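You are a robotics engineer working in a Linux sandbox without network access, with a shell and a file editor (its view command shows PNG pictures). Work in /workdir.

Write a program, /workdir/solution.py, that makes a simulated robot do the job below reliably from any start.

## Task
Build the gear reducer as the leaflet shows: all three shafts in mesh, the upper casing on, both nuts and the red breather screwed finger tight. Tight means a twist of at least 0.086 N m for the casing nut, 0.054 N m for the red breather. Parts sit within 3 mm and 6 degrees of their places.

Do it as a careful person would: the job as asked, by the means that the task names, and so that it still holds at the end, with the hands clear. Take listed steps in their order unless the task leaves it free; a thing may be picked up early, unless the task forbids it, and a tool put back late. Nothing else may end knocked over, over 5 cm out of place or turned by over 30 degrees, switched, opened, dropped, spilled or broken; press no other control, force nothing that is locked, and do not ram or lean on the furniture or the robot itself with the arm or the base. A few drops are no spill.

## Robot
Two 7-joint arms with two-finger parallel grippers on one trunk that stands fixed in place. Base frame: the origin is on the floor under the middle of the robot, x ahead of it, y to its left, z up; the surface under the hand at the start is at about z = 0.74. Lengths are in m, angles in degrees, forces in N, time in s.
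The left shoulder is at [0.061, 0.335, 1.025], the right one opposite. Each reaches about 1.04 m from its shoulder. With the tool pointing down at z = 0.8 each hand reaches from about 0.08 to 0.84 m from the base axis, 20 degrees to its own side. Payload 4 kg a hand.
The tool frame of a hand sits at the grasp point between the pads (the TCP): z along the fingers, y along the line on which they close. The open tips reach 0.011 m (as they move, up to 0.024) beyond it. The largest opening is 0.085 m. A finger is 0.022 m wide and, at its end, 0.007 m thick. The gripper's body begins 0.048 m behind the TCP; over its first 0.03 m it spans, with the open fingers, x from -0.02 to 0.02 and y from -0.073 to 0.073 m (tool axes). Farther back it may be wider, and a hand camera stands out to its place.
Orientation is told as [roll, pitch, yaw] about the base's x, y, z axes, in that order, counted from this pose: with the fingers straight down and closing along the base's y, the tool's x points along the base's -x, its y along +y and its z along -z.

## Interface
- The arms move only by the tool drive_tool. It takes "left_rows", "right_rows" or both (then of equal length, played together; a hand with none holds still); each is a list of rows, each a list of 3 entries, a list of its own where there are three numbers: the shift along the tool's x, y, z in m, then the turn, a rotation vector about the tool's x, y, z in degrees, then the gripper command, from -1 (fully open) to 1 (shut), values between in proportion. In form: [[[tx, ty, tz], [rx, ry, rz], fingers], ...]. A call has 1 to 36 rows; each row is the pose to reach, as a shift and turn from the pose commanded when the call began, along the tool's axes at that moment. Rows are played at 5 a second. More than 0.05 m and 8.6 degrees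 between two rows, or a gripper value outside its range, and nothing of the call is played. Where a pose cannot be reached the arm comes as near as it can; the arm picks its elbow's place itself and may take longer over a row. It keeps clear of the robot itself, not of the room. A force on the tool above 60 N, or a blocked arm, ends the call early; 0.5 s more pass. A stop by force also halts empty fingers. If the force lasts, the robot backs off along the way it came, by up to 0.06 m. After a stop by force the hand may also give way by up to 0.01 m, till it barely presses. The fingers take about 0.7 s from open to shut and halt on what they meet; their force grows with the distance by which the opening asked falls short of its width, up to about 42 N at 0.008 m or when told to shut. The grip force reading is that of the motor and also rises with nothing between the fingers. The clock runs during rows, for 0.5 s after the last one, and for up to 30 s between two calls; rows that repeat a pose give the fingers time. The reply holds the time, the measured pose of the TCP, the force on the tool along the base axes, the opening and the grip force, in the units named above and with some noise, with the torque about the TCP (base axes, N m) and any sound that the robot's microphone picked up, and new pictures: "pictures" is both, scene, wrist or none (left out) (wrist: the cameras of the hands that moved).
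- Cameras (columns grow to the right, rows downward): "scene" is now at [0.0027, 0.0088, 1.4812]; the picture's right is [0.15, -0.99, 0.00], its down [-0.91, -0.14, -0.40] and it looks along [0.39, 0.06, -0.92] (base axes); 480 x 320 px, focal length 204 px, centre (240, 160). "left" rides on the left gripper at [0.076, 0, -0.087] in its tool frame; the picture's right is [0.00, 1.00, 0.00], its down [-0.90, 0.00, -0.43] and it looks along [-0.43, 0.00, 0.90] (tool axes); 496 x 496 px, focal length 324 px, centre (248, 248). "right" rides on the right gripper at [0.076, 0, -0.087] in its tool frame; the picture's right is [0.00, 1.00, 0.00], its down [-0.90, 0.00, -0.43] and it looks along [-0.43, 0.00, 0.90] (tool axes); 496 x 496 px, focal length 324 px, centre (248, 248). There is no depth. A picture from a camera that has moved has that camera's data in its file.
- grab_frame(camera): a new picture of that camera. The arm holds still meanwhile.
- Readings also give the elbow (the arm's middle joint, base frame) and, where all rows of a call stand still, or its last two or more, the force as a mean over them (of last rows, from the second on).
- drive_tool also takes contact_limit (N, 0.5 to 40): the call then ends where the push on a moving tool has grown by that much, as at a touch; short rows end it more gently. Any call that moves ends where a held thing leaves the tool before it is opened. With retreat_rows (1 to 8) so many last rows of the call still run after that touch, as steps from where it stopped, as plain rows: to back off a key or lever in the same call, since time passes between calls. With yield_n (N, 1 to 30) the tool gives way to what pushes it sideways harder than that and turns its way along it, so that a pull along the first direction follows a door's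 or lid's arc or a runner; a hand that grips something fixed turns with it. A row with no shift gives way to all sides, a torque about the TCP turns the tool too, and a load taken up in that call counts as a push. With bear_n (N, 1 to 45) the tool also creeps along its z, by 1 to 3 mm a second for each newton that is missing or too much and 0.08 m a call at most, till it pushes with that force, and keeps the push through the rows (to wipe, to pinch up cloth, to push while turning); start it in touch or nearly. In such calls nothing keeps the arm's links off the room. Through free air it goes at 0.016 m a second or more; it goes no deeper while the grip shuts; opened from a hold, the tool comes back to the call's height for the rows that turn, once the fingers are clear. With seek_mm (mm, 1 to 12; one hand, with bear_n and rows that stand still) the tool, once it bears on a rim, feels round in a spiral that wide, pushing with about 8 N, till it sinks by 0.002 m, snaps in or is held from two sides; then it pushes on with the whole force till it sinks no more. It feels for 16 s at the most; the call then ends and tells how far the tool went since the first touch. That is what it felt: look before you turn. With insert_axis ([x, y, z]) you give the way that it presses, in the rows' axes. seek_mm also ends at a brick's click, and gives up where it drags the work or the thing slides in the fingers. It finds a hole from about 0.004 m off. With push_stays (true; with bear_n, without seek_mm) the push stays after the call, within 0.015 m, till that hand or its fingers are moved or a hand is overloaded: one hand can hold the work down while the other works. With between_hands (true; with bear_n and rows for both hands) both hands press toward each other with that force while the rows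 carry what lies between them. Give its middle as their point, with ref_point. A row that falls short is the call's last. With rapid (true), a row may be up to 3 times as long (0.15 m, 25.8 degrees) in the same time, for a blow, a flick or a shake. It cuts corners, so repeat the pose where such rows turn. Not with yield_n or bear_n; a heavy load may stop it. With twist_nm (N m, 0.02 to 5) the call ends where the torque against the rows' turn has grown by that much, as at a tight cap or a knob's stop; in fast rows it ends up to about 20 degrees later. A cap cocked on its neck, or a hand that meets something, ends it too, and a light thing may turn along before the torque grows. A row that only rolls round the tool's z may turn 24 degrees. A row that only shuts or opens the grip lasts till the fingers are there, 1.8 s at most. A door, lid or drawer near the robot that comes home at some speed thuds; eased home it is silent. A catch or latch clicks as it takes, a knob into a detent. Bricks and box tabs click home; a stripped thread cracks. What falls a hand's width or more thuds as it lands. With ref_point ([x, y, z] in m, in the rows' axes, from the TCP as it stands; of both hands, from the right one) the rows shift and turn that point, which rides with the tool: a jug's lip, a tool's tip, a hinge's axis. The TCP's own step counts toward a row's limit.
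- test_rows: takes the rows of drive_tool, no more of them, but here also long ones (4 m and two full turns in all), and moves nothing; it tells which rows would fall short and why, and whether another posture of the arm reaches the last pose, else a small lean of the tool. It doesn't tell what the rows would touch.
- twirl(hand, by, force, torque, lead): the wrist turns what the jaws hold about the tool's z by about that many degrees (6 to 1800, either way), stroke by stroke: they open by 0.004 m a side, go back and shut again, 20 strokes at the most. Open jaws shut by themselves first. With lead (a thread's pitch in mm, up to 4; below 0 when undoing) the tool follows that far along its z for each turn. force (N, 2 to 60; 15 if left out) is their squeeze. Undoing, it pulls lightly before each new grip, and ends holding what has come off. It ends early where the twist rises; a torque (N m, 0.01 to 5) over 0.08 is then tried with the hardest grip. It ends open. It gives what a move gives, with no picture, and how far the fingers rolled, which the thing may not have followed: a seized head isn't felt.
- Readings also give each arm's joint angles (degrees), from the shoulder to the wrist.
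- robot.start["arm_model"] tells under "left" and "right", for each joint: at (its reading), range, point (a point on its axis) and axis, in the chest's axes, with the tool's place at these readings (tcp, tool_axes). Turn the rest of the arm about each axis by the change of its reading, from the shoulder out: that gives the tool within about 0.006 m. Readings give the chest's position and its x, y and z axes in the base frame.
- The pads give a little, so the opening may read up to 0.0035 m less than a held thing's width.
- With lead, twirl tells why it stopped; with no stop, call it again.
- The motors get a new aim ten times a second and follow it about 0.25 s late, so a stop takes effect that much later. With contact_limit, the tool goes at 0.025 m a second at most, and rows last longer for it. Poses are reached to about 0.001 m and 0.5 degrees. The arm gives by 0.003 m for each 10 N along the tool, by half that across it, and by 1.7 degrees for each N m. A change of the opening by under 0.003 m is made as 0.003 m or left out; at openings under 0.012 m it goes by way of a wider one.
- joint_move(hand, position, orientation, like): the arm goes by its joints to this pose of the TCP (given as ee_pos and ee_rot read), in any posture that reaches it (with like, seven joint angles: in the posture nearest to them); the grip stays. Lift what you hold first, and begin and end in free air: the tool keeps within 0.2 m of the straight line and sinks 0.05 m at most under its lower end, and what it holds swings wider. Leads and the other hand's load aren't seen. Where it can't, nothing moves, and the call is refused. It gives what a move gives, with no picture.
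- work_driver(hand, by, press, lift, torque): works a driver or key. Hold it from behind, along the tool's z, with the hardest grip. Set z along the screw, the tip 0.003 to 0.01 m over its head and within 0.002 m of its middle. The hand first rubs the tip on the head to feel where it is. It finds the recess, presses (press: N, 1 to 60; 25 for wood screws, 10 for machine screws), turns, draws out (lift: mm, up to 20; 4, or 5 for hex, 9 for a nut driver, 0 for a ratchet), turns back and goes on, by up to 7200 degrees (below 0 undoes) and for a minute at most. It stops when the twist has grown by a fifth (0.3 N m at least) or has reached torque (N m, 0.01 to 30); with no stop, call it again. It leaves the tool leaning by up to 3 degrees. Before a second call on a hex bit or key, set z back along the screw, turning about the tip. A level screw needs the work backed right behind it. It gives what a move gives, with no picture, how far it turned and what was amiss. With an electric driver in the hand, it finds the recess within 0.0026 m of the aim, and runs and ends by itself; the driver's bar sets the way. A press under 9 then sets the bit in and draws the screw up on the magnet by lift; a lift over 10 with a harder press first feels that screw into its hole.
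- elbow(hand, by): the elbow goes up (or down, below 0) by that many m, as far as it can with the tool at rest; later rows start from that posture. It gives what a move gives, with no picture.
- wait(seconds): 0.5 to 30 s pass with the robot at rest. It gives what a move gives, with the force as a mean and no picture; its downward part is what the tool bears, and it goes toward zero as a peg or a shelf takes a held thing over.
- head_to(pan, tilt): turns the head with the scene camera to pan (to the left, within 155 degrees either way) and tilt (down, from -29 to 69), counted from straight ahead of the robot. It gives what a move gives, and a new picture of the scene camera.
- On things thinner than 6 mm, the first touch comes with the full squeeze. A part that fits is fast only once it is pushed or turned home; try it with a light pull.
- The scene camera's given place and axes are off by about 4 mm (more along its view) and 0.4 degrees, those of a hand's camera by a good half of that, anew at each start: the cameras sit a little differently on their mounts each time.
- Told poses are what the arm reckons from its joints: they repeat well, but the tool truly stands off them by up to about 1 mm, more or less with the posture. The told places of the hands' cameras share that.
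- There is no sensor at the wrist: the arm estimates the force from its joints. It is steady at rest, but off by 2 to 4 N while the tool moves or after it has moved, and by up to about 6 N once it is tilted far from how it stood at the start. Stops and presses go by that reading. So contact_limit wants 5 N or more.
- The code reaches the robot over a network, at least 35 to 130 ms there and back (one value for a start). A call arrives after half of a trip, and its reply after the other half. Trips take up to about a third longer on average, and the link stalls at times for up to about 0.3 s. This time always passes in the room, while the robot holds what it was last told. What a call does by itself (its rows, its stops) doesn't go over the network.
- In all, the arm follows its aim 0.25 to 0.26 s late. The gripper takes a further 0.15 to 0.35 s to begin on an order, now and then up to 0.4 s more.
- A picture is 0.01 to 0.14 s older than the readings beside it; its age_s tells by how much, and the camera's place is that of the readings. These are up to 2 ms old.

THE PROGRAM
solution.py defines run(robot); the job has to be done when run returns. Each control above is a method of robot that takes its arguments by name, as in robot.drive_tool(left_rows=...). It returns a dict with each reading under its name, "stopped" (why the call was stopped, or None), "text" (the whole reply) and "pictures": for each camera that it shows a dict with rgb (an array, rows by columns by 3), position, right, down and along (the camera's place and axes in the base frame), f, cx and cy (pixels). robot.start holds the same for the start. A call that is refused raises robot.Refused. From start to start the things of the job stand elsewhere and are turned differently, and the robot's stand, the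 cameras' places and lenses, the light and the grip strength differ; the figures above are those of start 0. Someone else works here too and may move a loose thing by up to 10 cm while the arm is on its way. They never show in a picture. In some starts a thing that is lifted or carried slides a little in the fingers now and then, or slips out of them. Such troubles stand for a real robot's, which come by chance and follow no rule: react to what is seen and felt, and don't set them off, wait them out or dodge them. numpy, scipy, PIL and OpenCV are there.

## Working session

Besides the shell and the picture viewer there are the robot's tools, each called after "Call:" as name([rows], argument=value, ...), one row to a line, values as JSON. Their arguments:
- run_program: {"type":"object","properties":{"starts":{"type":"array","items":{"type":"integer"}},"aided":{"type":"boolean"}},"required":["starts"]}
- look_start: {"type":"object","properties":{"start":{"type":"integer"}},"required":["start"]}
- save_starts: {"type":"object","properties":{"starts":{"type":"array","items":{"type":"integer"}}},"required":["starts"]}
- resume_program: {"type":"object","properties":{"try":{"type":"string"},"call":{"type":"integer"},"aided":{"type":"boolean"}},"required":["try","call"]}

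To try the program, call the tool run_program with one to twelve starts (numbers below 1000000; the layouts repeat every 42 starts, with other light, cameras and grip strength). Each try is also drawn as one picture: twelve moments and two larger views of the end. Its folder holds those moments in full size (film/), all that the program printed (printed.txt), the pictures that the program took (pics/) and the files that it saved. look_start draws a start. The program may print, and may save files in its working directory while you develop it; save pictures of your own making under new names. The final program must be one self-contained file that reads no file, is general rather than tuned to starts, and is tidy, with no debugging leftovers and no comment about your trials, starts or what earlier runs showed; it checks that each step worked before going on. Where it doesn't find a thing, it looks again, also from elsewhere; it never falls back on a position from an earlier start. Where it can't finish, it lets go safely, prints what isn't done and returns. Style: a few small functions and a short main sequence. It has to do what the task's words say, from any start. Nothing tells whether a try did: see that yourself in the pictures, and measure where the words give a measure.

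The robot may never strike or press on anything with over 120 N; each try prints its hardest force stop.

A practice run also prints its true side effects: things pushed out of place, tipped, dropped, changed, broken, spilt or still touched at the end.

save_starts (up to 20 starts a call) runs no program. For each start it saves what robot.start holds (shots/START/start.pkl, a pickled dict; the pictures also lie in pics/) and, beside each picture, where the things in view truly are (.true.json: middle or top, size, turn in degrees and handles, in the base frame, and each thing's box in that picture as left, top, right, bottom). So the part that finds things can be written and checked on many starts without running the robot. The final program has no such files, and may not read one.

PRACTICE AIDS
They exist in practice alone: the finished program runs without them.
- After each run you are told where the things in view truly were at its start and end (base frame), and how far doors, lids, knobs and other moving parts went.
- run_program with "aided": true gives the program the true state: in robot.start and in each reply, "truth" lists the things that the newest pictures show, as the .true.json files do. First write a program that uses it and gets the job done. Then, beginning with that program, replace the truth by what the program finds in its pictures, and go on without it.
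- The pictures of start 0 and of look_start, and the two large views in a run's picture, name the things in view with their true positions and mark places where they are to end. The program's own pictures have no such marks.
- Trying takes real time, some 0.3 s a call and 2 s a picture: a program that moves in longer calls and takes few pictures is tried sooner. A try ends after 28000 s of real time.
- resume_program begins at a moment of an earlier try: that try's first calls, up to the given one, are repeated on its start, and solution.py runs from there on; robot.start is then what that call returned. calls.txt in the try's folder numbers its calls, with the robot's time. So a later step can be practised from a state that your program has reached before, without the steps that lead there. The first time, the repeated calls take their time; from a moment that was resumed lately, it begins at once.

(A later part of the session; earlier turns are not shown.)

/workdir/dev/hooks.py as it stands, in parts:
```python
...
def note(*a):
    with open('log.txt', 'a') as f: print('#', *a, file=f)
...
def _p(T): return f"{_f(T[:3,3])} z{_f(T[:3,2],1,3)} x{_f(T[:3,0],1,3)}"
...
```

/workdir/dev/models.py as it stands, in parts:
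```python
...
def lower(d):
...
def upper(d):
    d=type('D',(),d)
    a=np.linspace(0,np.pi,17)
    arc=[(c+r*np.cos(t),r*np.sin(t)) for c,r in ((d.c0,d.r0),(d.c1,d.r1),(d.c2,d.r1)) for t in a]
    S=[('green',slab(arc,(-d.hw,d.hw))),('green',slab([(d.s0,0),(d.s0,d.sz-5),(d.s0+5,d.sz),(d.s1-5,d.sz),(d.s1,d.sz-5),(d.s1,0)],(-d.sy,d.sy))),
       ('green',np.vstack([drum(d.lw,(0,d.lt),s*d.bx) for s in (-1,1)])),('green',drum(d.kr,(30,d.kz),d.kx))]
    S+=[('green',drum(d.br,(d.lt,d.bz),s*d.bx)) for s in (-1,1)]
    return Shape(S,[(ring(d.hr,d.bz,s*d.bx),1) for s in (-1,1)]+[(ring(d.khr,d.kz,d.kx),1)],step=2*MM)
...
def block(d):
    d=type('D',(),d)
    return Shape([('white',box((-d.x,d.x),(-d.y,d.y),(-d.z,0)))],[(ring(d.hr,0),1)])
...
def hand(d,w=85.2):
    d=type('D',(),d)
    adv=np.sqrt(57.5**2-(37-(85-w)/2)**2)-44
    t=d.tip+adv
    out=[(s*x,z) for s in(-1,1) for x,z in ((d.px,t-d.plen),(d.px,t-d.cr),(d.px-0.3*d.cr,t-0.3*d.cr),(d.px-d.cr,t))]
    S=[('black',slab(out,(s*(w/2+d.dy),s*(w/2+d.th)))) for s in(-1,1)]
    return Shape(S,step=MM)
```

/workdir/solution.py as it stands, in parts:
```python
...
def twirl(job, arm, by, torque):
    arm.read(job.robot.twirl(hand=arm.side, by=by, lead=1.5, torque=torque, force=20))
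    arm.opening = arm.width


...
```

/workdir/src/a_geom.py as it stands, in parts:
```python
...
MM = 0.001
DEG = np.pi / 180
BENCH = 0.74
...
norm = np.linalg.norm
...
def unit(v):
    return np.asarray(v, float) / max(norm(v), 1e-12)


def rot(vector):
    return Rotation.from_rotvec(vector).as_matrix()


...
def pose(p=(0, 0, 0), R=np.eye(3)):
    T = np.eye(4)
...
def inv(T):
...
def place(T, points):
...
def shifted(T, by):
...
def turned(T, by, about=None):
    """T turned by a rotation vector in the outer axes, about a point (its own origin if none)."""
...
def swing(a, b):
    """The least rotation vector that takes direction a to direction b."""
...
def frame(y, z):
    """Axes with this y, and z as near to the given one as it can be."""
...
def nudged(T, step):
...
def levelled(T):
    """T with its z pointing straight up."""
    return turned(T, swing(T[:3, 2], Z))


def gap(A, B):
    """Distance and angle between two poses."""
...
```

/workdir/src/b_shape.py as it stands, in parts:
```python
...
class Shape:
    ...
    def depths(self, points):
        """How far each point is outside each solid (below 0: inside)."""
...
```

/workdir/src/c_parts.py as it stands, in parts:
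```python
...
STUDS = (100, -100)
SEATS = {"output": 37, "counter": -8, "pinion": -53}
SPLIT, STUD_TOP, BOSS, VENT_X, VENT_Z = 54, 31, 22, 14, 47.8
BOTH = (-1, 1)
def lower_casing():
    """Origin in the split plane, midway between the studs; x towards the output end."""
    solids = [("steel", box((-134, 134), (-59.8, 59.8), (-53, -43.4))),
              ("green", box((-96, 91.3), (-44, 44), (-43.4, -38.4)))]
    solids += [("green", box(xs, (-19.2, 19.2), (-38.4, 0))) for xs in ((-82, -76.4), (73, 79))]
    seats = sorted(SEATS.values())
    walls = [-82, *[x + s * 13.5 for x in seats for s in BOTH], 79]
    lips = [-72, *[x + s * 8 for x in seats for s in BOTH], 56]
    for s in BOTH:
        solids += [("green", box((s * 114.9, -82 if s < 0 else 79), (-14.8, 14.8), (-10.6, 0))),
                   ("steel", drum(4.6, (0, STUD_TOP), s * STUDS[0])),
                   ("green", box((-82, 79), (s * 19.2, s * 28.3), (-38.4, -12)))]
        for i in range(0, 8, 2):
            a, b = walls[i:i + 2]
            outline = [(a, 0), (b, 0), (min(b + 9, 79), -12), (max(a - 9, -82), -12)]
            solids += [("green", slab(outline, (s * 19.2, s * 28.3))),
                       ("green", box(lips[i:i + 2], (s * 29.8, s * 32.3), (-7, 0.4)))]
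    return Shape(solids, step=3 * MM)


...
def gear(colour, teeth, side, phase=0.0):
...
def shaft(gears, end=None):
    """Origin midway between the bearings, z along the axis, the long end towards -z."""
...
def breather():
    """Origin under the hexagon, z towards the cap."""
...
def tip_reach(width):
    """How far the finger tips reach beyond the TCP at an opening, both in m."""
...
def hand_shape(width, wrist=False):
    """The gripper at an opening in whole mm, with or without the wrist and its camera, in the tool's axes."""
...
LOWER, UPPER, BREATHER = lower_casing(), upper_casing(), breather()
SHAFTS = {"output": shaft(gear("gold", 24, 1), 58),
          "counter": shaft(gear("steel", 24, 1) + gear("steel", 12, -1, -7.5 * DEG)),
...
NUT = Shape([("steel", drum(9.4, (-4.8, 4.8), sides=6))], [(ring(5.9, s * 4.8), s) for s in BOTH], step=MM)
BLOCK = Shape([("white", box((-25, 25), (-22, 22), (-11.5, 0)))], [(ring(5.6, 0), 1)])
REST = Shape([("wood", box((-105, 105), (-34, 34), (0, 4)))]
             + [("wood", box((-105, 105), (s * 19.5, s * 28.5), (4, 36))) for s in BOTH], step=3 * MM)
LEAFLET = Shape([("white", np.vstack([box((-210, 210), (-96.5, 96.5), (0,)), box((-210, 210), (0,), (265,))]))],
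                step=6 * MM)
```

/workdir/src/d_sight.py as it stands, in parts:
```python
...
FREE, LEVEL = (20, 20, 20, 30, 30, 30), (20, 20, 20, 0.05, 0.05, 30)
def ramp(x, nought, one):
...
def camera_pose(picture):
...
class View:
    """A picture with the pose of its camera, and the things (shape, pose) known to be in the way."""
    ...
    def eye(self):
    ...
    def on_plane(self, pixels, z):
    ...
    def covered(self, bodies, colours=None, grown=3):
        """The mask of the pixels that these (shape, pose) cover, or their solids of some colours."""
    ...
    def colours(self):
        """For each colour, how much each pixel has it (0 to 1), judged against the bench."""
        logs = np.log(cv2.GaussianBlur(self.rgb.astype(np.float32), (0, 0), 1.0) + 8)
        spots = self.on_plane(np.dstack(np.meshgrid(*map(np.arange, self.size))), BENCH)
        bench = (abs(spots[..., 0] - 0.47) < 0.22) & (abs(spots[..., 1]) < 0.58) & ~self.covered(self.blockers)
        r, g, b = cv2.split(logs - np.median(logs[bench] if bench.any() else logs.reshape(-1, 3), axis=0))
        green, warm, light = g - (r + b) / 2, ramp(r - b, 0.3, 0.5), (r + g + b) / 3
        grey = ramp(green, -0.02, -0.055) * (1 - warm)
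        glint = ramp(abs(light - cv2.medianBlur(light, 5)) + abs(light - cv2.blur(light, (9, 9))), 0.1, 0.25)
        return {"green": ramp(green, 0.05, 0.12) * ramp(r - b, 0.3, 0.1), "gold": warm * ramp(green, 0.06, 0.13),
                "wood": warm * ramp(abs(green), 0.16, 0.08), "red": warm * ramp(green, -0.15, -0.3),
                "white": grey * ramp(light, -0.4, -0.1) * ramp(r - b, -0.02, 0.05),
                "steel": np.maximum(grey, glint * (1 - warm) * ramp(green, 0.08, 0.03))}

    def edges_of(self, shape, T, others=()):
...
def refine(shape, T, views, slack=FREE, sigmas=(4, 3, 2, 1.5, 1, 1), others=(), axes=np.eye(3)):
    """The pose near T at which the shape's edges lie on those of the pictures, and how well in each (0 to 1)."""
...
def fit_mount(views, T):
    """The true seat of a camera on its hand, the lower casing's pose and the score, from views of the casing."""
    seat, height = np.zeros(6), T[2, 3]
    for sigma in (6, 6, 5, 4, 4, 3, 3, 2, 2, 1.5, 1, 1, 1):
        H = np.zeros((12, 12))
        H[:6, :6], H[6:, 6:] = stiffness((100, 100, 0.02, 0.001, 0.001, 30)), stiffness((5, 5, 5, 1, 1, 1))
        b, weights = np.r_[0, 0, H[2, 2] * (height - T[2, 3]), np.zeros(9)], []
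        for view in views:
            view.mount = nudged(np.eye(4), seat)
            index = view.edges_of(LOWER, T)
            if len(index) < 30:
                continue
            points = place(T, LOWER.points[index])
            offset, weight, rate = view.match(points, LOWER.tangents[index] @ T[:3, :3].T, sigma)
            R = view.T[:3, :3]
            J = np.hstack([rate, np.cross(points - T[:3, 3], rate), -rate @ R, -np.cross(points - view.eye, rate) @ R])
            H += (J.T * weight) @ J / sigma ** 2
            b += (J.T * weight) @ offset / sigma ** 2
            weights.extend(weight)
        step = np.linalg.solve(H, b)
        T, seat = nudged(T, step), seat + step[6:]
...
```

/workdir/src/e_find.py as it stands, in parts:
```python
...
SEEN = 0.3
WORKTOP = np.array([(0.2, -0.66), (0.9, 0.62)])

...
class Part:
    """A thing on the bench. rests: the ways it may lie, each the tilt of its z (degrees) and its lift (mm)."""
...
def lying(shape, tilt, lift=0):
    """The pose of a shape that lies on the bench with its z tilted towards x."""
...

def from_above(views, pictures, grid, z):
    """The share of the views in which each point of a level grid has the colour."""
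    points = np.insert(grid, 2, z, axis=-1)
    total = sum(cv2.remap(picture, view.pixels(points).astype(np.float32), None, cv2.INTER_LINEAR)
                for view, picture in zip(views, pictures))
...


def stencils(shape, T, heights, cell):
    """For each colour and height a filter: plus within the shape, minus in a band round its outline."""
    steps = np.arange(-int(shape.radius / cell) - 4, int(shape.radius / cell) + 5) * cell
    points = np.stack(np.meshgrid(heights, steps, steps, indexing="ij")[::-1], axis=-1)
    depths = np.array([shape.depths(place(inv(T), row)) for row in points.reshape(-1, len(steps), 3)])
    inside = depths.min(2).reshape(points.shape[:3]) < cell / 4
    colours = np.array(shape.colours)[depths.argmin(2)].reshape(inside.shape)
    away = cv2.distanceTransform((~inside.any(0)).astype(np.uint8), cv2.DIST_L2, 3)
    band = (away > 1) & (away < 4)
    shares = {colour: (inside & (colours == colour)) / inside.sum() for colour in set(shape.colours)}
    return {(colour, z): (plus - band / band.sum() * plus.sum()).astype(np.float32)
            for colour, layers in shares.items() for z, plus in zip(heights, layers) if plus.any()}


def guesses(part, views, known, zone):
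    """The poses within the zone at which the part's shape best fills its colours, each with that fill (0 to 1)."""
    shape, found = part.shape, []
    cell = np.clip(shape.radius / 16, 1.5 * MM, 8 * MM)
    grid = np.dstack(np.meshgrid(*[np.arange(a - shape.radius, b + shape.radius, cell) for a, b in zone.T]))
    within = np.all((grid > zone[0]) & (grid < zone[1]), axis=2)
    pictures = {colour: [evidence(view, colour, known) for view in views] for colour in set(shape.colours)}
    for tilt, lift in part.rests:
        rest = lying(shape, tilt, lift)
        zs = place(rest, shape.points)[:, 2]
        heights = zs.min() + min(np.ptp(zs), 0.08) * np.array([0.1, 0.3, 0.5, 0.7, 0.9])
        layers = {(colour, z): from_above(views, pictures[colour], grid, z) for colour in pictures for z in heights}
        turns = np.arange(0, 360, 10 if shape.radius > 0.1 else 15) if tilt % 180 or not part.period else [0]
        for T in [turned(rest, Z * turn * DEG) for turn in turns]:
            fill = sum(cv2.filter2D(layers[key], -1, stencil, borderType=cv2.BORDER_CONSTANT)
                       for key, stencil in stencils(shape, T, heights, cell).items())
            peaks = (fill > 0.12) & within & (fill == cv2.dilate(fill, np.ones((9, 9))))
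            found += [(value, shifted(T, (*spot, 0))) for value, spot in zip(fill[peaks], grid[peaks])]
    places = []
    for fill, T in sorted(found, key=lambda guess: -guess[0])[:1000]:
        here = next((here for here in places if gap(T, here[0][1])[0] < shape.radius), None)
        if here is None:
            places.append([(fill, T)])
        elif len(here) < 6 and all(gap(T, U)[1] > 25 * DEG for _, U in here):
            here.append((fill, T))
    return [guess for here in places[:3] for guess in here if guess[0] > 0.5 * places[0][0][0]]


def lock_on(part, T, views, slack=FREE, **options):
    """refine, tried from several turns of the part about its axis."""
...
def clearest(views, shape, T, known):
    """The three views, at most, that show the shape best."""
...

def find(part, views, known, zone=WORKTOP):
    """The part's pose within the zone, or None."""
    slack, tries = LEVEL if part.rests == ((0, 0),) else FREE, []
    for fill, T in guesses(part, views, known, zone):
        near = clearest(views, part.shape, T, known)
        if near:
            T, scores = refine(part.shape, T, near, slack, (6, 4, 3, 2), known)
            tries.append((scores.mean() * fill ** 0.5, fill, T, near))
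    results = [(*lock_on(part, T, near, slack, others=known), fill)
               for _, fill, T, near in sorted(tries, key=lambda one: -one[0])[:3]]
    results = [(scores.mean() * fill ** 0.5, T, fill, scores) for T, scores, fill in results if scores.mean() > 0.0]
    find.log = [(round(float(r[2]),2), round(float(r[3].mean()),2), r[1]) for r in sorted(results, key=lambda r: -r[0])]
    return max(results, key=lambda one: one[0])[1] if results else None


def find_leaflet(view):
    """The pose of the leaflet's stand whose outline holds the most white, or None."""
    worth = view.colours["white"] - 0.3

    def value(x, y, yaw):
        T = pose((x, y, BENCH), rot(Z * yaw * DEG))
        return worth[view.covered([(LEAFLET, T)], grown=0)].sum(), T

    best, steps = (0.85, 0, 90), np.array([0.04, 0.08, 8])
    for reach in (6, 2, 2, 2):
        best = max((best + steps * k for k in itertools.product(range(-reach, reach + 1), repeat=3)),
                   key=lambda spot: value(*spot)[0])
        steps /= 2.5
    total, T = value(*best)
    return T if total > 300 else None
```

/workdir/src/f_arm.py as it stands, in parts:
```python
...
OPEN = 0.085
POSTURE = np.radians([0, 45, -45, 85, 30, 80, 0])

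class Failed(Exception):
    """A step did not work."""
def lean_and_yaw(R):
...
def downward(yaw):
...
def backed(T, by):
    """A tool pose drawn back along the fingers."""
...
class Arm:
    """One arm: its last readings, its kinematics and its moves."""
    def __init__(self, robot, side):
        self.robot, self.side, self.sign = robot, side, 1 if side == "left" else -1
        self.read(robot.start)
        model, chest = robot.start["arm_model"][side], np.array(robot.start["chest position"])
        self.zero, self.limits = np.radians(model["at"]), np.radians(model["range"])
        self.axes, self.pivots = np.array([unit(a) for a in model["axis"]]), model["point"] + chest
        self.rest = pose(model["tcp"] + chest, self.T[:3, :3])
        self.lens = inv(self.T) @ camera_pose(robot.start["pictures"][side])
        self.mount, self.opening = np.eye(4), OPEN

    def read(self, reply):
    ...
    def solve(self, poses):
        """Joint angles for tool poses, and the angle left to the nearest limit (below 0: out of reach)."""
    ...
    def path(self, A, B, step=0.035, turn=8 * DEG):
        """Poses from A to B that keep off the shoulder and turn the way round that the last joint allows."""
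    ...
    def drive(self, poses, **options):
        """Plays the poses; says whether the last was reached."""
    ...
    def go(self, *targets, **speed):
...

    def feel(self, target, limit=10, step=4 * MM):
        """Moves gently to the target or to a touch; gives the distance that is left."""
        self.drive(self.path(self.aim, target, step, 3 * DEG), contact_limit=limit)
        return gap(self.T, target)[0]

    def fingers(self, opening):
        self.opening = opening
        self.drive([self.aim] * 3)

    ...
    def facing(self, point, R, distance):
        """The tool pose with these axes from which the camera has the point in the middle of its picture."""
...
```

```bash
cd /workdir && cp -r src dev/src_old && python3 - <<'E'
s=open('src/d_sight.py').read()
s=s.replace('''"white": grey * ramp(light, -0.4, -0.1) * ramp(r - b, -0.02, 0.05),''','''"white": grey * np.maximum(ramp(light, -0.4, -0.1) * ramp(r - b, -0.02, 0.05), ramp(light, 0.15, 0.3)),''')
s=s.replace('''        return {"green"''','''        return {"green"''')
s=s.replace('''        view.mount = nudged(np.eye(4), seat)
            index''','''        index''').replace('''        for view in views:
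            index = view.edges_of(LOWER''','''        for view in views:
            index = view.edges_of(LOWER''')
s=s.replace('''        T, seat = nudged(T, step), seat + step[6:]
    return nudged(np.eye(4), seat), T,''','''        T, seat = nudged(T, step), seat + step[6:]
        for view in views:
            view.mount = nudged(np.eye(4), seat)
    return nudged(np.eye(4), seat), T,''')
open('src/d_sight.py','w').write(s)

s=open('src/e_find.py').read()
a=s.index('def from_above');b=s.index('def stencils')
s=s[:a]+'''def level_grid(zone, cell):
    return np.dstack(np.meshgrid(*[np.arange(low, high, cell) for low, high in zone.T]))


def from_above(views, pictures, grid, z):
    """How well the views agree that each point of a level grid has the colour."""
    corners = np.array([(0, 0), (100, 0), (0, 100), (100, 100)], np.float32)
    total = 0
    for view, picture in zip(views, pictures):
        pixels = view.centre + corners - 50
        cells = (view.on_plane(pixels, z)[:, :2] - grid[0, 0]) / (grid[1, 1] - grid[0, 0])
        warp = cv2.getPerspectiveTransform(pixels.astype(np.float32), cells.astype(np.float32))
        total += cv2.warpPerspective(picture, warp, grid.shape[1::-1])
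    return (total[..., 0] / (total[..., 1] + 0.05)) ** 3


'''+s[b:]
s=s.replace("grid = np.dstack(np.meshgrid(*[np.arange(a - shape.radius, b + shape.radius, cell) for a, b in zone.T]))\n    within = np.all((grid > zone[0]) & (grid < zone[1]), axis=2)","grid = level_grid(WORKTOP, cell)")
s=s.replace("(fill > 0.12) & within &","(fill > 0.12) &").replace("def guesses(part, views, known, zone):","def guesses(part, views, known):").replace("The poses within the zone at which","The poses at which")
s=s.replace("WORKTOP = np.array([(0.2, -0.66), (0.9, 0.62)])","WORKTOP = np.array([(0.16, -0.68), (0.92, 0.64)])")
a=s.index('def find(part')
b=s.index('def find_leaflet')
s=s[:a]+'''def find(part, views, known):
    """The pose of a part that lies somewhere on the bench, or None."""
    slack, tries = LEVEL if len(part.rests) == 1 else (20, 20, 6, 30, 30, 30), []
    for fill, T in guesses(part, views, known):
        near = clearest(views, part.shape, T, known)
        if near:
            T, scores = refine(part.shape, T, near, slack, (8, 6, 4, 3, 2), known)
            tries.append((scores.mean() * fill ** 1.5, fill, T, near))
    results = [(*lock_on(part, T, near, slack, others=known), fill)
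               for _, fill, T, near in sorted(tries, key=lambda one: -one[0])[:4]]
    results = [(scores.mean() * fill ** 1.5, T) for T, scores, fill in results if scores.mean() > 0.8 * SEEN]
    return max(results, key=lambda one: one[0])[1] if results else None


def bare_spots(views):
    """Points of the bench with nothing near them."""
    grid = level_grid(WORKTOP, 0.01)
    shown = [1 - np.max(list(view.colours.values()), axis=0) for view in views]
    could = [~view.covered(view.blockers, grown=6) for view in views]
    bare = from_above(views, [np.dstack([a * b, b]).astype(np.float32) for a, b in zip(shown, could)], grid, BENCH)
    roomy = cv2.blur(bare, (11, 11), borderType=cv2.BORDER_CONSTANT) > 0.7
    return np.insert(grid[::3, ::3][roomy[::3, ::3]], 2, BENCH, axis=1)


'''+s[b:]
open('src/e_find.py','w').write(s)

s=open('src/f_arm.py').read()
s=s.replace("POSTURE = np.radians([0, 45, -45, 85, 30, 80, 0])","POSTURE = np.radians([0, 45, 0, 85, 0, 80, 0])")
s=s.replace("self.mount, self.opening = np.eye(4), OPEN","self.mount, self.opening, self.load = np.eye(4), OPEN, None")
a=s.index('    def feel(');b=s.index('    def fingers(')
s=s[:a]+'''    def feel(self, target, limit=10, step=3 * MM):
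        """Moves gently to the target, or to a touch that is felt twice; gives the distance that is left."""
        left = gap(self.T, target)[0]
        for _ in range(4):
            arrived = self.drive(self.path(self.aim, target, step, 3 * DEG), contact_limit=limit)
            before, left = left, gap(self.T, target)[0]
            if arrived or left < 2.5 * MM or before - left < MM:
                break
        return left

'''+s[b:]
open('src/f_arm.py','w').write(s)
E
cat > src/g_plan.py <<'E'

# ---------------------------------------------------------------- grips and ways

HOVER = 0.045
PLAY = 0.011
LEANS = (0, 15, -15, 30, -30, 45, -45)


@dataclass
class Grip:
    T: np.ndarray
    width: float


@dataclass
class Load:
    """A part in a hand: its pose in the tool's axes, and the grip by which it was taken up."""
    part: Part
    held: np.ndarray
    grip: Grip


def pinches(point, across, width, depth, leans):
    """Grips that close along `across` with the tips `depth` beyond the point, leaning about that line."""
    axes = [rot(across * lean * DEG) @ frame(s * across, -Z) for lean in leans for s in BOTH]
    return [Grip(pose(point + R[:, 2] * (depth - tip_reach(width)), R), width) for R in axes]


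def side_grips(T, z, width, depth, leans):
    """Grips across a round or six-sided thing at that height along its axis; by its flats where it stands upright."""
    flats = [T[:3, :3] @ rot(Z * turn * DEG) @ X for turn in (30, 90, 150)]
    lines = flats if abs(T[2, 2]) > 0.95 else [np.cross(Z, T[:3, 2])]
    return [grip for line in lines for grip in pinches(place(T, Z * z), unit(line * (1, 1, 0)), width, depth, leans)]


def spun(goal, held, spins):
    """Tool poses that bring a held part to the goal, turned about its own axis by these angles (degrees)."""
    return [goal @ pose(R=rot(Z * spin * DEG)) @ inv(held) for spin in spins]


def most_upright(goal, held):
    """As spun, for the one turn that leaves the tool the most upright."""
    down, fingers = goal[:3, :3].T @ -Z, held[:3, :3].T @ Z
    return spun(goal, held, [(np.arctan2(down[1], down[0]) - np.arctan2(fingers[1], fingers[0])) / DEG])


def lean_of(T):
    return np.arccos(np.clip(-T[2, 2], -1, 1))


def hand_at(T, width):
    return hand_shape(round(width / MM), True), T


def clearance(body, obstacles, floor=BENCH):
    """How far a (shape, pose) keeps from the obstacles and from the floor."""
    shape, T = body
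    points = place(T, shape.points)
    least = points[:, 2].min() - floor
    for other, U in obstacles:
        for solid, near in ((other, place(inv(U), points)), (shape, place(inv(T) @ U, other.points))):
            near = near[np.all((near > solid.low - 0.02) & (near < solid.high + 0.02), axis=1)]
            if len(near):
                least = min(least, solid.depths(near).min())
    return least


def raised(T, height):
    return shifted(T, Z * max(height - T[2, 3], 0))


def best_plan(job, part, T, grips, goals):
    """The easiest (arm, grip, tool pose at the goal) that takes a part from T to one of goals(pose in the hand)."""
    pairs = [(grip, target) for grip in grips if lean_of(grip.T) < 62 * DEG
             for target in goals(inv(grip.T) @ T) if lean_of(target) < 62 * DEG]
    options = []
    for arm in job.arms if pairs else ():
        poses = [U for grip, target in pairs
                 for U in (grip.T, raised(backed(grip.T, HOVER), 0.9), target, raised(backed(target, HOVER), 0.9))]
        spare = arm.solve(poses)[1].reshape(len(pairs), -1).min(1)
        options += [(lean_of(grip.T) + lean_of(target) + 2 * max(20 * DEG - room, 0) - 0.05 * room
                     + 0.2 * gap(grip.T, target)[0] - 0.3 * arm.sign * T[1, 3], arm, grip, target)
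                    for (grip, target), room in zip(pairs, spare) if room > 2 * DEG]
    obstacles = job.obstacles(part)

    def free(U, width, things):
        return all(clearance(hand_at(backed(U, by), width + PLAY), things, BENCH - MM) > 1.5 * MM
                   for by in (0, HOVER / 2, HOVER))

    takes = {}
    for _, arm, grip, target in sorted(options, key=lambda option: option[0]):
        if id(grip) not in takes:
            takes[id(grip)] = free(grip.T, grip.width, obstacles + [(part.shape, T)])
        if takes[id(grip)] and free(target, grip.width, obstacles):
            return arm, grip, target
    return None


def travel(job, arm, target):
    """Up, over and down to the target, no higher than the hand and its load need."""
    obstacles = job.obstacles(arm.load and arm.load.part)
    floor = BENCH + 0.065 * (norm((target - arm.T)[:2, 3]) > 0.04)

    def free(T):
        bodies = [hand_at(T, max(arm.opening, arm.width))]
        bodies += [(arm.load.part.shape, T @ arm.load.held)] if arm.load else []
        return all(clearance(body, obstacles, floor) > 0.012 for body in bodies)

    for height in np.arange(min(arm.T[2, 3], target[2, 3]), 1.1, 0.012):
        ends = [raised(T, height) for T in (arm.T, target)]
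        if all(free(T) for T in [ends[0], *arm.path(*ends, 0.02, 12 * DEG)][::-1]):
            return arm.go(*ends, target)
    raise Failed(f"the {arm.side} hand has no free way")


def park(job, arm):
    """Takes the hand out of the way, to its own side."""
    home = pose((0.35, 0.62 * arm.sign, 0.98), downward(arm.sign * 90 * DEG))
    if gap(arm.T, home)[0] > 0.02:
        try:
            travel(job, arm, home)
        except Failed:
            if arm.T[2, 3] < 0.93:
                raise
    usual = arm.solve([home])[0][0]
    if gap(arm.T, home)[0] > 0.02 or abs(arm.joints - usual).max() > 60 * DEG:
        arm.read(job.robot.joint_move(hand=arm.side, position=home[:3, 3].tolist(),
                                      orientation=[0, 0, 90 * arm.sign], like=(usual / DEG).tolist()))


def take_turn(job, arm):
    for other in job.arms:
        if other is not arm:
            park(job, other)


def look(job, arm, point, distance, yaw, pitch):
    """A view of a point with the hand at this yaw and pitch (degrees) or as near as it gets, in a list; or none."""
    across = np.cross(unit((point - arm.pivots[0]) * (1, 1, 0)), Z)
    changes = sorted(itertools.product((0, 8, -8, 16, -16, 24, 32, 40), (0, 45, -45, 90, -90)),
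                     key=lambda change: abs(change[0]) + abs(change[1]) / 3)
    stands = [arm.facing(point, rot(across * lean * DEG) @ downward((yaw + turn) * DEG) @ rot(Y * pitch * DEG), distance)
              for lean, turn in changes]
    for stand, room in zip(stands, arm.solve(stands)[1]):
        if room > 10 * DEG and clearance(hand_at(stand, OPEN), job.obstacles(), BENCH + 0.06) > 0.02:
            take_turn(job, arm)
            arm.opening = OPEN
            travel(job, arm, stand)
            return [arm.picture()]
    return []
E
cat > src/h_steps.py <<'E'

# ---------------------------------------------------------------- knowing the bench

class Job:
    """The robot and what is known of the bench."""

    def __init__(self, robot):
        self.robot, self.arms = robot, [Arm(robot, side) for side in ("left", "right")]
        self.leaflet, self.lower = Part("leaflet", LEAFLET), Part("lower casing", LOWER)
        self.rest, self.block = Part("shaft rest", REST), Part("plug block", BLOCK)
        self.upper = Part("upper casing", UPPER)
        self.output = Part("output shaft", OUTPUT, 15 * DEG, ((65, 0), (90, 0), (100, 3), (149, 0), (180, 0)))
        self.counter = Part("countershaft", COUNTER, 30 * DEG, ((90, 0), (57, 0), (149, 0), (180, 0), (0, 0)))
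        self.pinion = Part("pinion shaft", PINION, 30 * DEG, ((78, 0), (90, 0), (90, 25)))
        self.breather = Part("red breather", BREATHER, 60 * DEG, ((86, 0), (47, 0), (180, 0), (0, 4.5)))
        self.nuts = [Part("casing nut", NUT, 60 * DEG, ((0, 0), (90, 0))) for _ in STUDS]
        self.loose = [self.upper, self.rest, self.block, self.output, self.pinion, self.counter, self.breather, *self.nuts]
        self.spots, self.surveys = [], 0

    def obstacles(self, but=None):
        parts = [self.leaflet, self.lower, *self.loose]
        return [(part.shape, part.T) for part in parts if part is not but and part.T is not None]


def survey(job):
    """Each hand's views of its half of the bench, from other places each time."""
    shift, yaw, distance = ((0, 90, 0.34), (0.04, 45, 0.3), (-0.04, 135, 0.32))[job.surveys % 3]
    job.surveys += 1
    spots = [(x, y) for k, y in enumerate((0.08, 0.29, 0.5)) for x in (0.32, 0.5, 0.68)[::(-1) ** k]]
    return {arm: [view for x, y in spots for view in
                  look(job, arm, np.array([x + shift, (y - shift) * arm.sign, BENCH]), distance, yaw * arm.sign, 25)]
            for arm in job.arms}


def calibrate(job, arm, views):
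    """Finds how the camera truly sits on the hand, by looking at the lower casing from several sides."""
    middle = job.lower.T[:3, 3] - Z * 0.012
    close = [view for yaw in (0, 90, 180) for pitch in (15, -15)
             for view in look(job, arm, middle, 0.22, yaw * arm.sign, pitch)]
    mount, T, score = fit_mount(views + close, job.lower.T)
    if score < SEEN:
        raise Failed("the lower casing was not made out")
    arm.mount, job.lower.T = mount, T


def take_stock(job, views):
    """Finds the loose things anew, save those that are still seen on the casing."""
    for part in job.loose:
        if part.T is not None and not part.fitted:
            near = clearest(views, part.shape, part.T, job.obstacles(part))
            on_casing = near and np.all(abs(place(inv(job.lower.T), part.T[:3, 3])) < (0.12, 0.02, 0.07))
            T, scores = lock_on(part, part.T, near, others=job.obstacles(part)) if on_casing else (None, [0])
            part.T = T if np.mean(scores) > SEEN else None
    for part in job.loose:
        if part.T is None:
            part.T = find(part, views, job.obstacles())
    job.spots = bare_spots(views)


def look_around(job):
    """Surveys the bench, a second time if something is missing."""
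    views = []
    for _ in range(2):
        views += sum(survey(job).values(), [])
        take_stock(job, views)
        if all(part.T is not None for part in job.loose):
            break


def get_bearings(job):
    """Finds the leaflet's stand and the lower casing, calibrates the hands' cameras and finds the loose things."""
    for arm in job.arms:
        park(job, arm)
    for pan, tilt in ((0, 50), (10, 40), (-10, 60)):
        picture = job.robot.head_to(pan=pan, tilt=tilt)["pictures"]["scene"]
        scene = View(picture, camera_pose(picture))
        job.leaflet.T = find_leaflet(scene)
        if job.leaflet.T is not None:
            break
    views = survey(job)
    both = sum(views.values(), [])
    job.lower.T = find(job.lower, both, job.obstacles(job.lower))
    if job.lower.T is None:
        raise Failed("the lower casing was not found")
    for arm in job.arms[::-1]:
        calibrate(job, arm, views[arm])
    if job.leaflet.T is not None:
        job.leaflet.T = refine(LEAFLET, job.leaflet.T, both, (20, 20, 0.1, 0.05, 0.05, 5), (12, 10, 8, 6, 4, 3, 2))[0]
    take_stock(job, both)
    if any(part.T is None for part in job.loose):
        look_around(job)


def settle(job, part, views, slack, sigmas):
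    """Takes the part's pose from close views, each of which has to show it."""
    others = job.obstacles(part)
    T, scores = lock_on(part, part.T, views, slack, sigmas=sigmas, others=others)
    if part.shape in (NUT, BREATHER, BLOCK) and abs(T[2, 2]) > 0.97:
        T, scores = refine(part.shape, levelled(T), views, LEVEL, others=others)
    if not views or scores.min() < 0.8 * SEEN or scores.mean() < SEEN:
        raise Failed(f"the {part.name} is not where it was")
    part.T = shifted(T, Z * max(BENCH - place(T, part.shape.points)[:, 2].min(), 0))


def inspect(job, part, arm=None):
    """Two close looks at a part."""
    if part.T is None:
        raise Failed(f"the {part.name} was not found")
    arm = arm or max(job.arms, key=lambda arm: arm.sign * part.T[1, 3])
    views = [view for pitch in (35, 5) for view in look(job, arm, part.T[:3, 3], 0.2, 90 * arm.sign, pitch)]
    settle(job, part, views, FREE, (7, 5, 4, 3, 2, 1.5, 1, 1))


# ---------------------------------------------------------------- taking and placing

def reach_for(job, arm, part, grip):
    """Brings the open fingers round the part, with a last look on the way; gives the grip as it then is."""
    take_turn(job, arm)
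    travel(job, arm, backed(grip.T, HOVER))
    T, scores = refine(part.shape, part.T, [arm.picture()], (2, 2, 0.3, 0.3, 0.3, 2), (5, 3, 2, 1.5, 1),
                       job.obstacles(part))
    if scores[0] < 0.8 * SEEN:
        raise Failed(f"the {part.name} is not where it was")
    grip, part.T = Grip(T @ inv(part.T) @ grip.T, grip.width), T
    arm.fingers(grip.width + PLAY)
    arm.go(backed(grip.T, 0.02))
    if arm.feel(grip.T) > 2.5 * MM:
        raise Failed(f"the fingers met something on the way to the {part.name}")
    return grip


def pick(job, arm, part, grip):
    """Takes the part and lifts it a little."""
    grip = reach_for(job, arm, part, grip)
    arm.fingers(0)
    if abs(arm.width - grip.width + MM) > 4 * MM:
        raise Failed(f"the fingers missed the {part.name}")
    arm.load = Load(part, inv(arm.T) @ part.T, grip)
    arm.go(shifted(arm.T, Z * 0.02), step=0.01)
    check_load(arm, arm.picture())


def check_load(arm, view):
    """Sees where the part now sits in the hand."""
    load, R = arm.load, arm.T[:3, :3]
    T, scores = refine(load.part.shape, arm.T @ load.held, [view], (3, 0.5, 3, 2, 10, 2), (7, 5, 4, 3, 2, 1.5, 1, 1), axes=R)
    if scores[0] < SEEN:
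        raise Failed(f"the {load.part.name} has shifted in the fingers")
    load.held = inv(arm.T) @ T


def release(arm):
    """Opens the fingers a little and draws them back."""
    if arm.load:
        arm.load.part.T, arm.load = arm.T @ arm.load.held, None
    arm.fingers(min(arm.width + PLAY, OPEN))
    arm.go(backed(arm.T, HOVER), step=0.015)


def set_down(job, arm, target):
    travel(job, arm, shifted(target, Z * 0.025))
    arm.feel(shifted(target, -Z * 4 * MM), 7, 2 * MM)
    release(arm)


def relay(job, part, any_grips, grips, goals):
    """Lays the part down where, and turned so that, one of the grips can take it to its goal."""
    rest, obstacles = lying(part.shape, *part.rests[0]), job.obstacles(part)
    edges = np.vstack([place(T, shape.points[::5])[:, :2] for shape, T in obstacles])
    room = np.array([norm(edges - spot[:2], axis=1).min() - part.shape.radius for spot in job.spots])
    cost = [abs(spot[0] - 0.47) + 0.3 * norm(spot - part.T[:3, 3]) - 2 * min(wide, 0.08)
            for spot, wide in zip(job.spots, room)]
    for spot in [job.spots[k] for k in np.argsort(cost) if room[k] > 0.015][:24:3]:
        ends = [shifted(turned(rest, Z * yaw * DEG), spot * (1, 1, 0)) for yaw in range(0, 360, 30)]
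        plans = [(best_plan(job, part, T, grips(T), goals), T) for T in ends]
        ends = [T for plan, T in plans if plan and all(best_plan(job, part, U, grips(U), goals) for U in (turned(T, Z * 0.15), turned(T, -Z * 0.15)))]
        plan = best_plan(job, part, part.T, any_grips(part.T), lambda held: [
            target for T in ends for target in (most_upright(T, held) if part.rests[0][0] else spun(T, held, [0]))])
        if plan:
            arm, grip, target = plan
            end = target @ inv(grip.T) @ part.T
            pick(job, arm, part, grip)
            return set_down(job, arm, end @ inv(arm.load.held))
    raise Failed(f"no way was found to take the {part.name}")


def fetch(job, part, grips, goals, any_grips):
    """Picks the part up for one of its goals, after laying it better if need be; gives the arm and its target."""
    for _ in range(3):
        inspect(job, part)
        plan = best_plan(job, part, part.T, grips(part.T), goals)
        if plan:
            pick(job, plan[0], part, plan[1])
            return plan[0], plan[2]
        relay(job, part, any_grips, grips, goals)
    raise Failed(f"the {part.name} could not be laid so that it can be taken")


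def aim(job, arm, base):
    """From above the goal: sees where the part sits in the hand, and gives the pose of its base as this arm sees it."""
    view, part = arm.picture(), arm.load.part
    check_load(arm, view)
    others = [(shape, T) for shape, T in job.obstacles(part) if shape is not base.shape]
    T, scores = refine(base.shape, base.T, [view], (2, 2, 0.1, 0.01, 0.01, 1), (3, 2, 1.5, 1, 1),
                       others + [(part.shape, arm.T @ arm.load.held)])
    if scores[0] < SEEN:
        raise Failed(f"the {base.name} is not where it was")
    return T


def lower_onto(job, arm, base, target, target_of, clear, slack):
    """Lowers the load to target_of(base's pose, pose in the hand), aiming anew whenever it stops short."""
    travel(job, arm, shifted(target, Z * (clear + 0.012)))
    for attempt in range(4):
        target = target_of(aim(job, arm, base), arm.load.held, attempt)
        arm.go(shifted(target, Z * clear), step=0.004)
        arm.feel(shifted(target, -Z * 2 * MM), 10, 2.5 * MM)
        note('short', (arm.T[2, 3] - target[2, 3]) / MM)
        if arm.T[2, 3] - target[2, 3] < slack:
            return
        arm.go(shifted(target, Z * (clear + 0.012)), step=0.006)
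    raise Failed(f"the {arm.load.part.name} would not go down into its place")


def sits_at(part, goal, distance=2 * MM, angle=3 * DEG):
    """Whether the part was last seen at the goal; a round one may be turned about its axis."""
    if part.T is None:
        return False
    apart, turn = gap(part.T, goal)
    return apart < distance and (norm(swing(part.T[:3, 2], goal[:3, 2])) if part.period else turn) < angle


# ---------------------------------------------------------------- shafts and upper casing

def bearing_grips(T):
    return pinches(T[:3, 3], T[:3, 2], 0.056, -5.5 * MM, LEANS) if abs(T[2, 2]) < 0.9 else []


def seat_shaft(job, part, x, facing):
    def seat(casing):
        return casing @ pose((x * MM, 0, 0), rot(X * facing * DEG))

    def any_grips(T):
        return bearing_grips(T) + side_grips(T, 9 * MM, 0.034 if part is job.pinion else 0.064, 5 * MM, LEANS)

    def target_of(casing, held, attempt):
        return most_upright(seat(casing), held)[0] @ held @ pose(R=rot(Z * (0, 7, -7, 3)[attempt] * DEG)) @ inv(held)

    if not sits_at(part, seat(job.lower.T)):
        arm, target = fetch(job, part, bearing_grips, lambda held: most_upright(seat(job.lower.T), held), any_grips)
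        lower_onto(job, arm, job.lower, target, target_of, 0.034, 2 * MM)
        release(arm)
        inspect(job, part, arm)
    if not sits_at(part, seat(job.lower.T)):
        raise Failed(f"the {part.name} is not in its seat")
    part.fitted = True


def hood_grips(T):
    return [grip for lean in (0, 10, -10, 20, -20)
            for grip in pinches(place(T, Z * 0.02), T[:3, 1], 0.048, -0.011 * np.sin(abs(lean) * DEG), [lean])]


def close_casing(job):
    part = job.upper

    def target_of(casing, held, attempt):
        return casing @ pose((0, (0, 0, 0.7, -0.7)[attempt] * MM, 0)) @ inv(held)

    if not sits_at(part, job.lower.T):
        arm, target = fetch(job, part, hood_grips, lambda held: spun(job.lower.T, held, [0]), hood_grips)
        lower_onto(job, arm, job.lower, target, target_of, 0.036, 2 * MM)
        release(arm)
        inspect(job, part, arm)
    if not sits_at(part, job.lower.T):
        raise Failed("the upper casing is not down on the lower one")
    part.fitted = True


# ---------------------------------------------------------------- nuts and breather

def nut_grips(T, leans=(0,)):
    return side_grips(T, 0, 0.017, 2.5 * MM, leans)


def head_grips(T):
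    return side_grips(T, 0, 0.02, -2.5 * MM, [0]) if T[2, 2] > 0.95 else []


def cap_grips(T, leans=(45, -45, 37, -37, 53, -53)):
    return side_grips(shifted(T, -Z * 0.5 * MM), 10.5 * MM, 0.02, 0, leans)


def start_thread(job, arm, target, seat):
    """Sets the load on its thread, and turns it under a light push until it holds against a light pull."""
    part, start = arm.load.part, seat[:3, 3]
    target = shifted(target, Z * 0.02)
    travel(job, arm, turned(target, Z * arm.sign * (arm.solve([target])[0][0, 6] + arm.sign * 75 * DEG), start))
    for _ in range(4):
        centre = place(aim(job, arm, job.upper) @ inv(job.upper.T), start)
        upright = pose(arm.T[:3, 3], downward(lean_and_yaw(arm.T[:3, :3])[1]))
        target = shifted(upright, centre - (upright @ arm.load.held)[:3, 3])
        arm.go(shifted(target, Z * 4 * MM), step=0.004)
        arm.feel(shifted(target, -Z * 4 * MM), 7, 1.5 * MM)
        note('touch', (arm.T[2, 3] - target[2, 3]) / MM)
        arm.drive([turned(arm.aim, -Z * turn * DEG, centre) for turn in range(0, 151, 10)], bear_n=5)
        down = arm.T
        note('turned', (arm.T[2, 3] - target[2, 3]) / MM)
        left = arm.feel(shifted(down, Z * 6 * MM), 6, MM)
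        note('pull', left / MM)
        if left > 2.5 * MM:
            arm.drive([down] * 2)
            part.T, arm.load = arm.T @ arm.load.held, None
            return
        arm.go(shifted(arm.T, Z * 0.014), shifted(target, Z * 0.02))
    raise Failed(f"the thread of the {part.name} would not catch")


def tighten(job, arm, part, torque):
    """Turns what is between the fingers until it twice in a row takes the torque."""
    axis, held = arm.T[:2, 3], 0
    for _ in range(9):
        height = arm.T[2, 3]
        arm.read(job.robot.twirl(hand=arm.side, by=60 if held else 720, lead=1.5, torque=torque, force=20))
        arm.opening, part.T = arm.width, shifted(part.T, Z * (arm.T[2, 3] - height))
        held = held + 1 if "torque" in (arm.reply["stopped"] or "") else 0
        if held == 2:
            return
        arm.go(pose((*axis, arm.T[2, 3]), downward(lean_and_yaw(arm.T[:3, :3])[1])))
    raise Failed(f"the {part.name} does not get tight")


def screw_on(job, part, grips, any_grips, place_mm, travel_mm, torque):
    """Screws the part down to its place on the upper casing, from travel_mm above that."""
    seat = job.upper.T @ pose(np.array(place_mm) * MM)
    start = shifted(seat, Z * travel_mm * MM)
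    if part.T is not None and norm((part.T - seat)[:2, 3]) < 3 * MM and sits_at(part, seat, 0.012, 10 * DEG):
        inspect(job, part)
        plan = best_plan(job, part, part.T, grips(part.T), lambda held: spun(part.T, held, [0]))
        if not plan:
            raise Failed(f"the {part.name} is out of reach")
        arm = plan[0]
        reach_for(job, arm, part, plan[1])
    else:
        arm, target = fetch(job, part, grips, lambda held: spun(start, held, range(0, 360, 30)), any_grips)
        start_thread(job, arm, target, start)
    tighten(job, arm, part, torque)
    release(arm)
    inspect(job, part, arm)
    note('seated', _p(inv(seat) @ part.T))
    if not sits_at(part, seat, 2.5 * MM, 6 * DEG):
        raise Failed(f"the {part.name} is not down on its seat")
    part.fitted = True


def screw_nut(job, part, x):
    screw_on(job, part, lambda T: nut_grips(T) if abs(T[2, 2]) > 0.95 else [], lambda T: nut_grips(T, LEANS),
             (x, 0, BOSS + 5), 9, 0.25)


def stand_breather(job):
    """Stands the breather in the plug block, so that it can be taken from above."""
    part = job.breather
    inspect(job, job.block)

    def target_of(block, held, attempt):
        return levelled(pose(block[:3, 3], (arm.T @ held)[:3, :3])) @ inv(held)

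    arm, target = fetch(job, part, cap_grips, lambda held: spun(job.block.T, held, range(0, 360, 15)),
                        lambda T: cap_grips(T, LEANS))
    lower_onto(job, arm, job.block, target, target_of, 0.011, 2.5 * MM)
    release(arm)


def screw_breather(job):
    if job.breather.T is None or job.breather.T[2, 2] < 0.95:
        stand_breather(job)
    screw_on(job, job.breather, head_grips, head_grips, (VENT_X, 0, VENT_Z), 7, 0.18)


# ---------------------------------------------------------------- the sequence

def let_go(job):
    """Puts back what a hand still holds, and takes both hands out of the way."""
    for arm in sorted(job.arms, key=lambda arm: arm.T[2, 3]):
        arm.read(job.robot.wait(seconds=0.5))
        if arm.load and arm.width < arm.load.grip.width - 8 * MM:
            arm.load = None
        try:
            if arm.load:
                set_down(job, arm, arm.load.grip.T)
        finally:
            if arm.T[2, 3] < 0.88 and arm.width < OPEN - 5 * MM:
                release(arm)
        arm.load = None
        park(job, arm)


def attempt(job, step, *args):
    """Does a step; after a mishap lets go, looks at the bench anew and tries again. Says whether it worked."""
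    for again in range(6):
        try:
            if again:
                let_go(job)
                if step is not get_bearings:
                    look_around(job)
            step(job, *args)
            return True
        except (Failed, job.robot.Refused) as why:
            print(why)
            note('MISHAP', why)
    return False


def run(robot):
    job = Job(robot)
    steps = [("finding the parts", get_bearings),
             ("output shaft", seat_shaft, job.output, SEATS[0], 90),
             ("countershaft", seat_shaft, job.counter, SEATS[1], -90),
             ("pinion shaft", seat_shaft, job.pinion, SEATS[2], -90),
             ("upper casing", close_casing),
             ("first nut", screw_nut, job.nuts[0], STUDS[0]),
             ("second nut", screw_nut, job.nuts[1], STUDS[1]),
             ("red breather", screw_breather)]
    while steps and attempt(job, *steps[0][1:]):
        steps.pop(0)
    try:
        let_go(job)
    except (Failed, robot.Refused) as why:
        print(why)
    print("Not done: " + ", ".join(step[0] for step in steps) if steps else "The gear reducer is built.")
E
python3 - <<'E'
s=open('/workdir/src/c_parts.py').read()
s=s.replace('SEATS = {"output": 37, "counter": -8, "pinion": -53}','SEATS = (37, -8, -53)').replace("sorted(SEATS.values())","sorted(SEATS)")
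a=s.index('SHAFTS = {');b=s.index('NUT = ')
s=s[:a]+'''OUTPUT, PINION = shaft(gear("gold", 24, 1), 58), shaft(gear("steel", 12, 1), 55.8)
COUNTER = shaft(gear("steel", 24, 1) + gear("steel", 12, -1, -7.5 * DEG))
'''+s[b:]
open('/workdir/src/c_parts.py','w').write(s)
s=open('/workdir/src/a_geom.py').read()
s=s.replace('''    """T with its z pointing straight up."""
    return turned(T, swing(T[:3, 2], Z))''','''    """T with its z pointing straight up, or down if that is nearer."""
    return turned(T, swing(T[:3, 2], Z * np.sign(T[2, 2])))''')
open('/workdir/src/a_geom.py','w').write(s)
E
sed -n '/^def fit_mount/,$p' src/d_sight.py
```

```text
def fit_mount(views, T):
    """The true seat of a camera on its hand, the lower casing's pose and the score, from views of the casing."""
    seat, height = np.zeros(6), T[2, 3]
    for sigma in (6, 6, 5, 4, 4, 3, 3, 2, 2, 1.5, 1, 1, 1):
        H = np.zeros((12, 12))
        H[:6, :6], H[6:, 6:] = stiffness((100, 100, 0.02, 0.001, 0.001, 30)), stiffness((5, 5, 5, 1, 1, 1))
        b, weights = np.r_[0, 0, H[2, 2] * (height - T[2, 3]), np.zeros(9)], []
        for view in views:
            index = view.edges_of(LOWER, T)
            if len(index) < 30:
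                continue
            points = place(T, LOWER.points[index])
            offset, weight, rate = view.match(points, LOWER.tangents[index] @ T[:3, :3].T, sigma)
            R = view.T[:3, :3]
            J = np.hstack([rate, np.cross(points - T[:3, 3], rate), -rate @ R, -np.cross(points - view.eye, rate) @ R])
            H += (J.T * weight) @ J / sigma ** 2
            b += (J.T * weight) @ offset / sigma ** 2
            weights.extend(weight)
        step = np.linalg.solve(H, b)
        T, seat = nudged(T, step), seat + step[6:]
        for view in views:
            view.mount = nudged(np.eye(4), seat)
    return nudged(np.eye(4), seat), T, np.mean(weights or 0)
```

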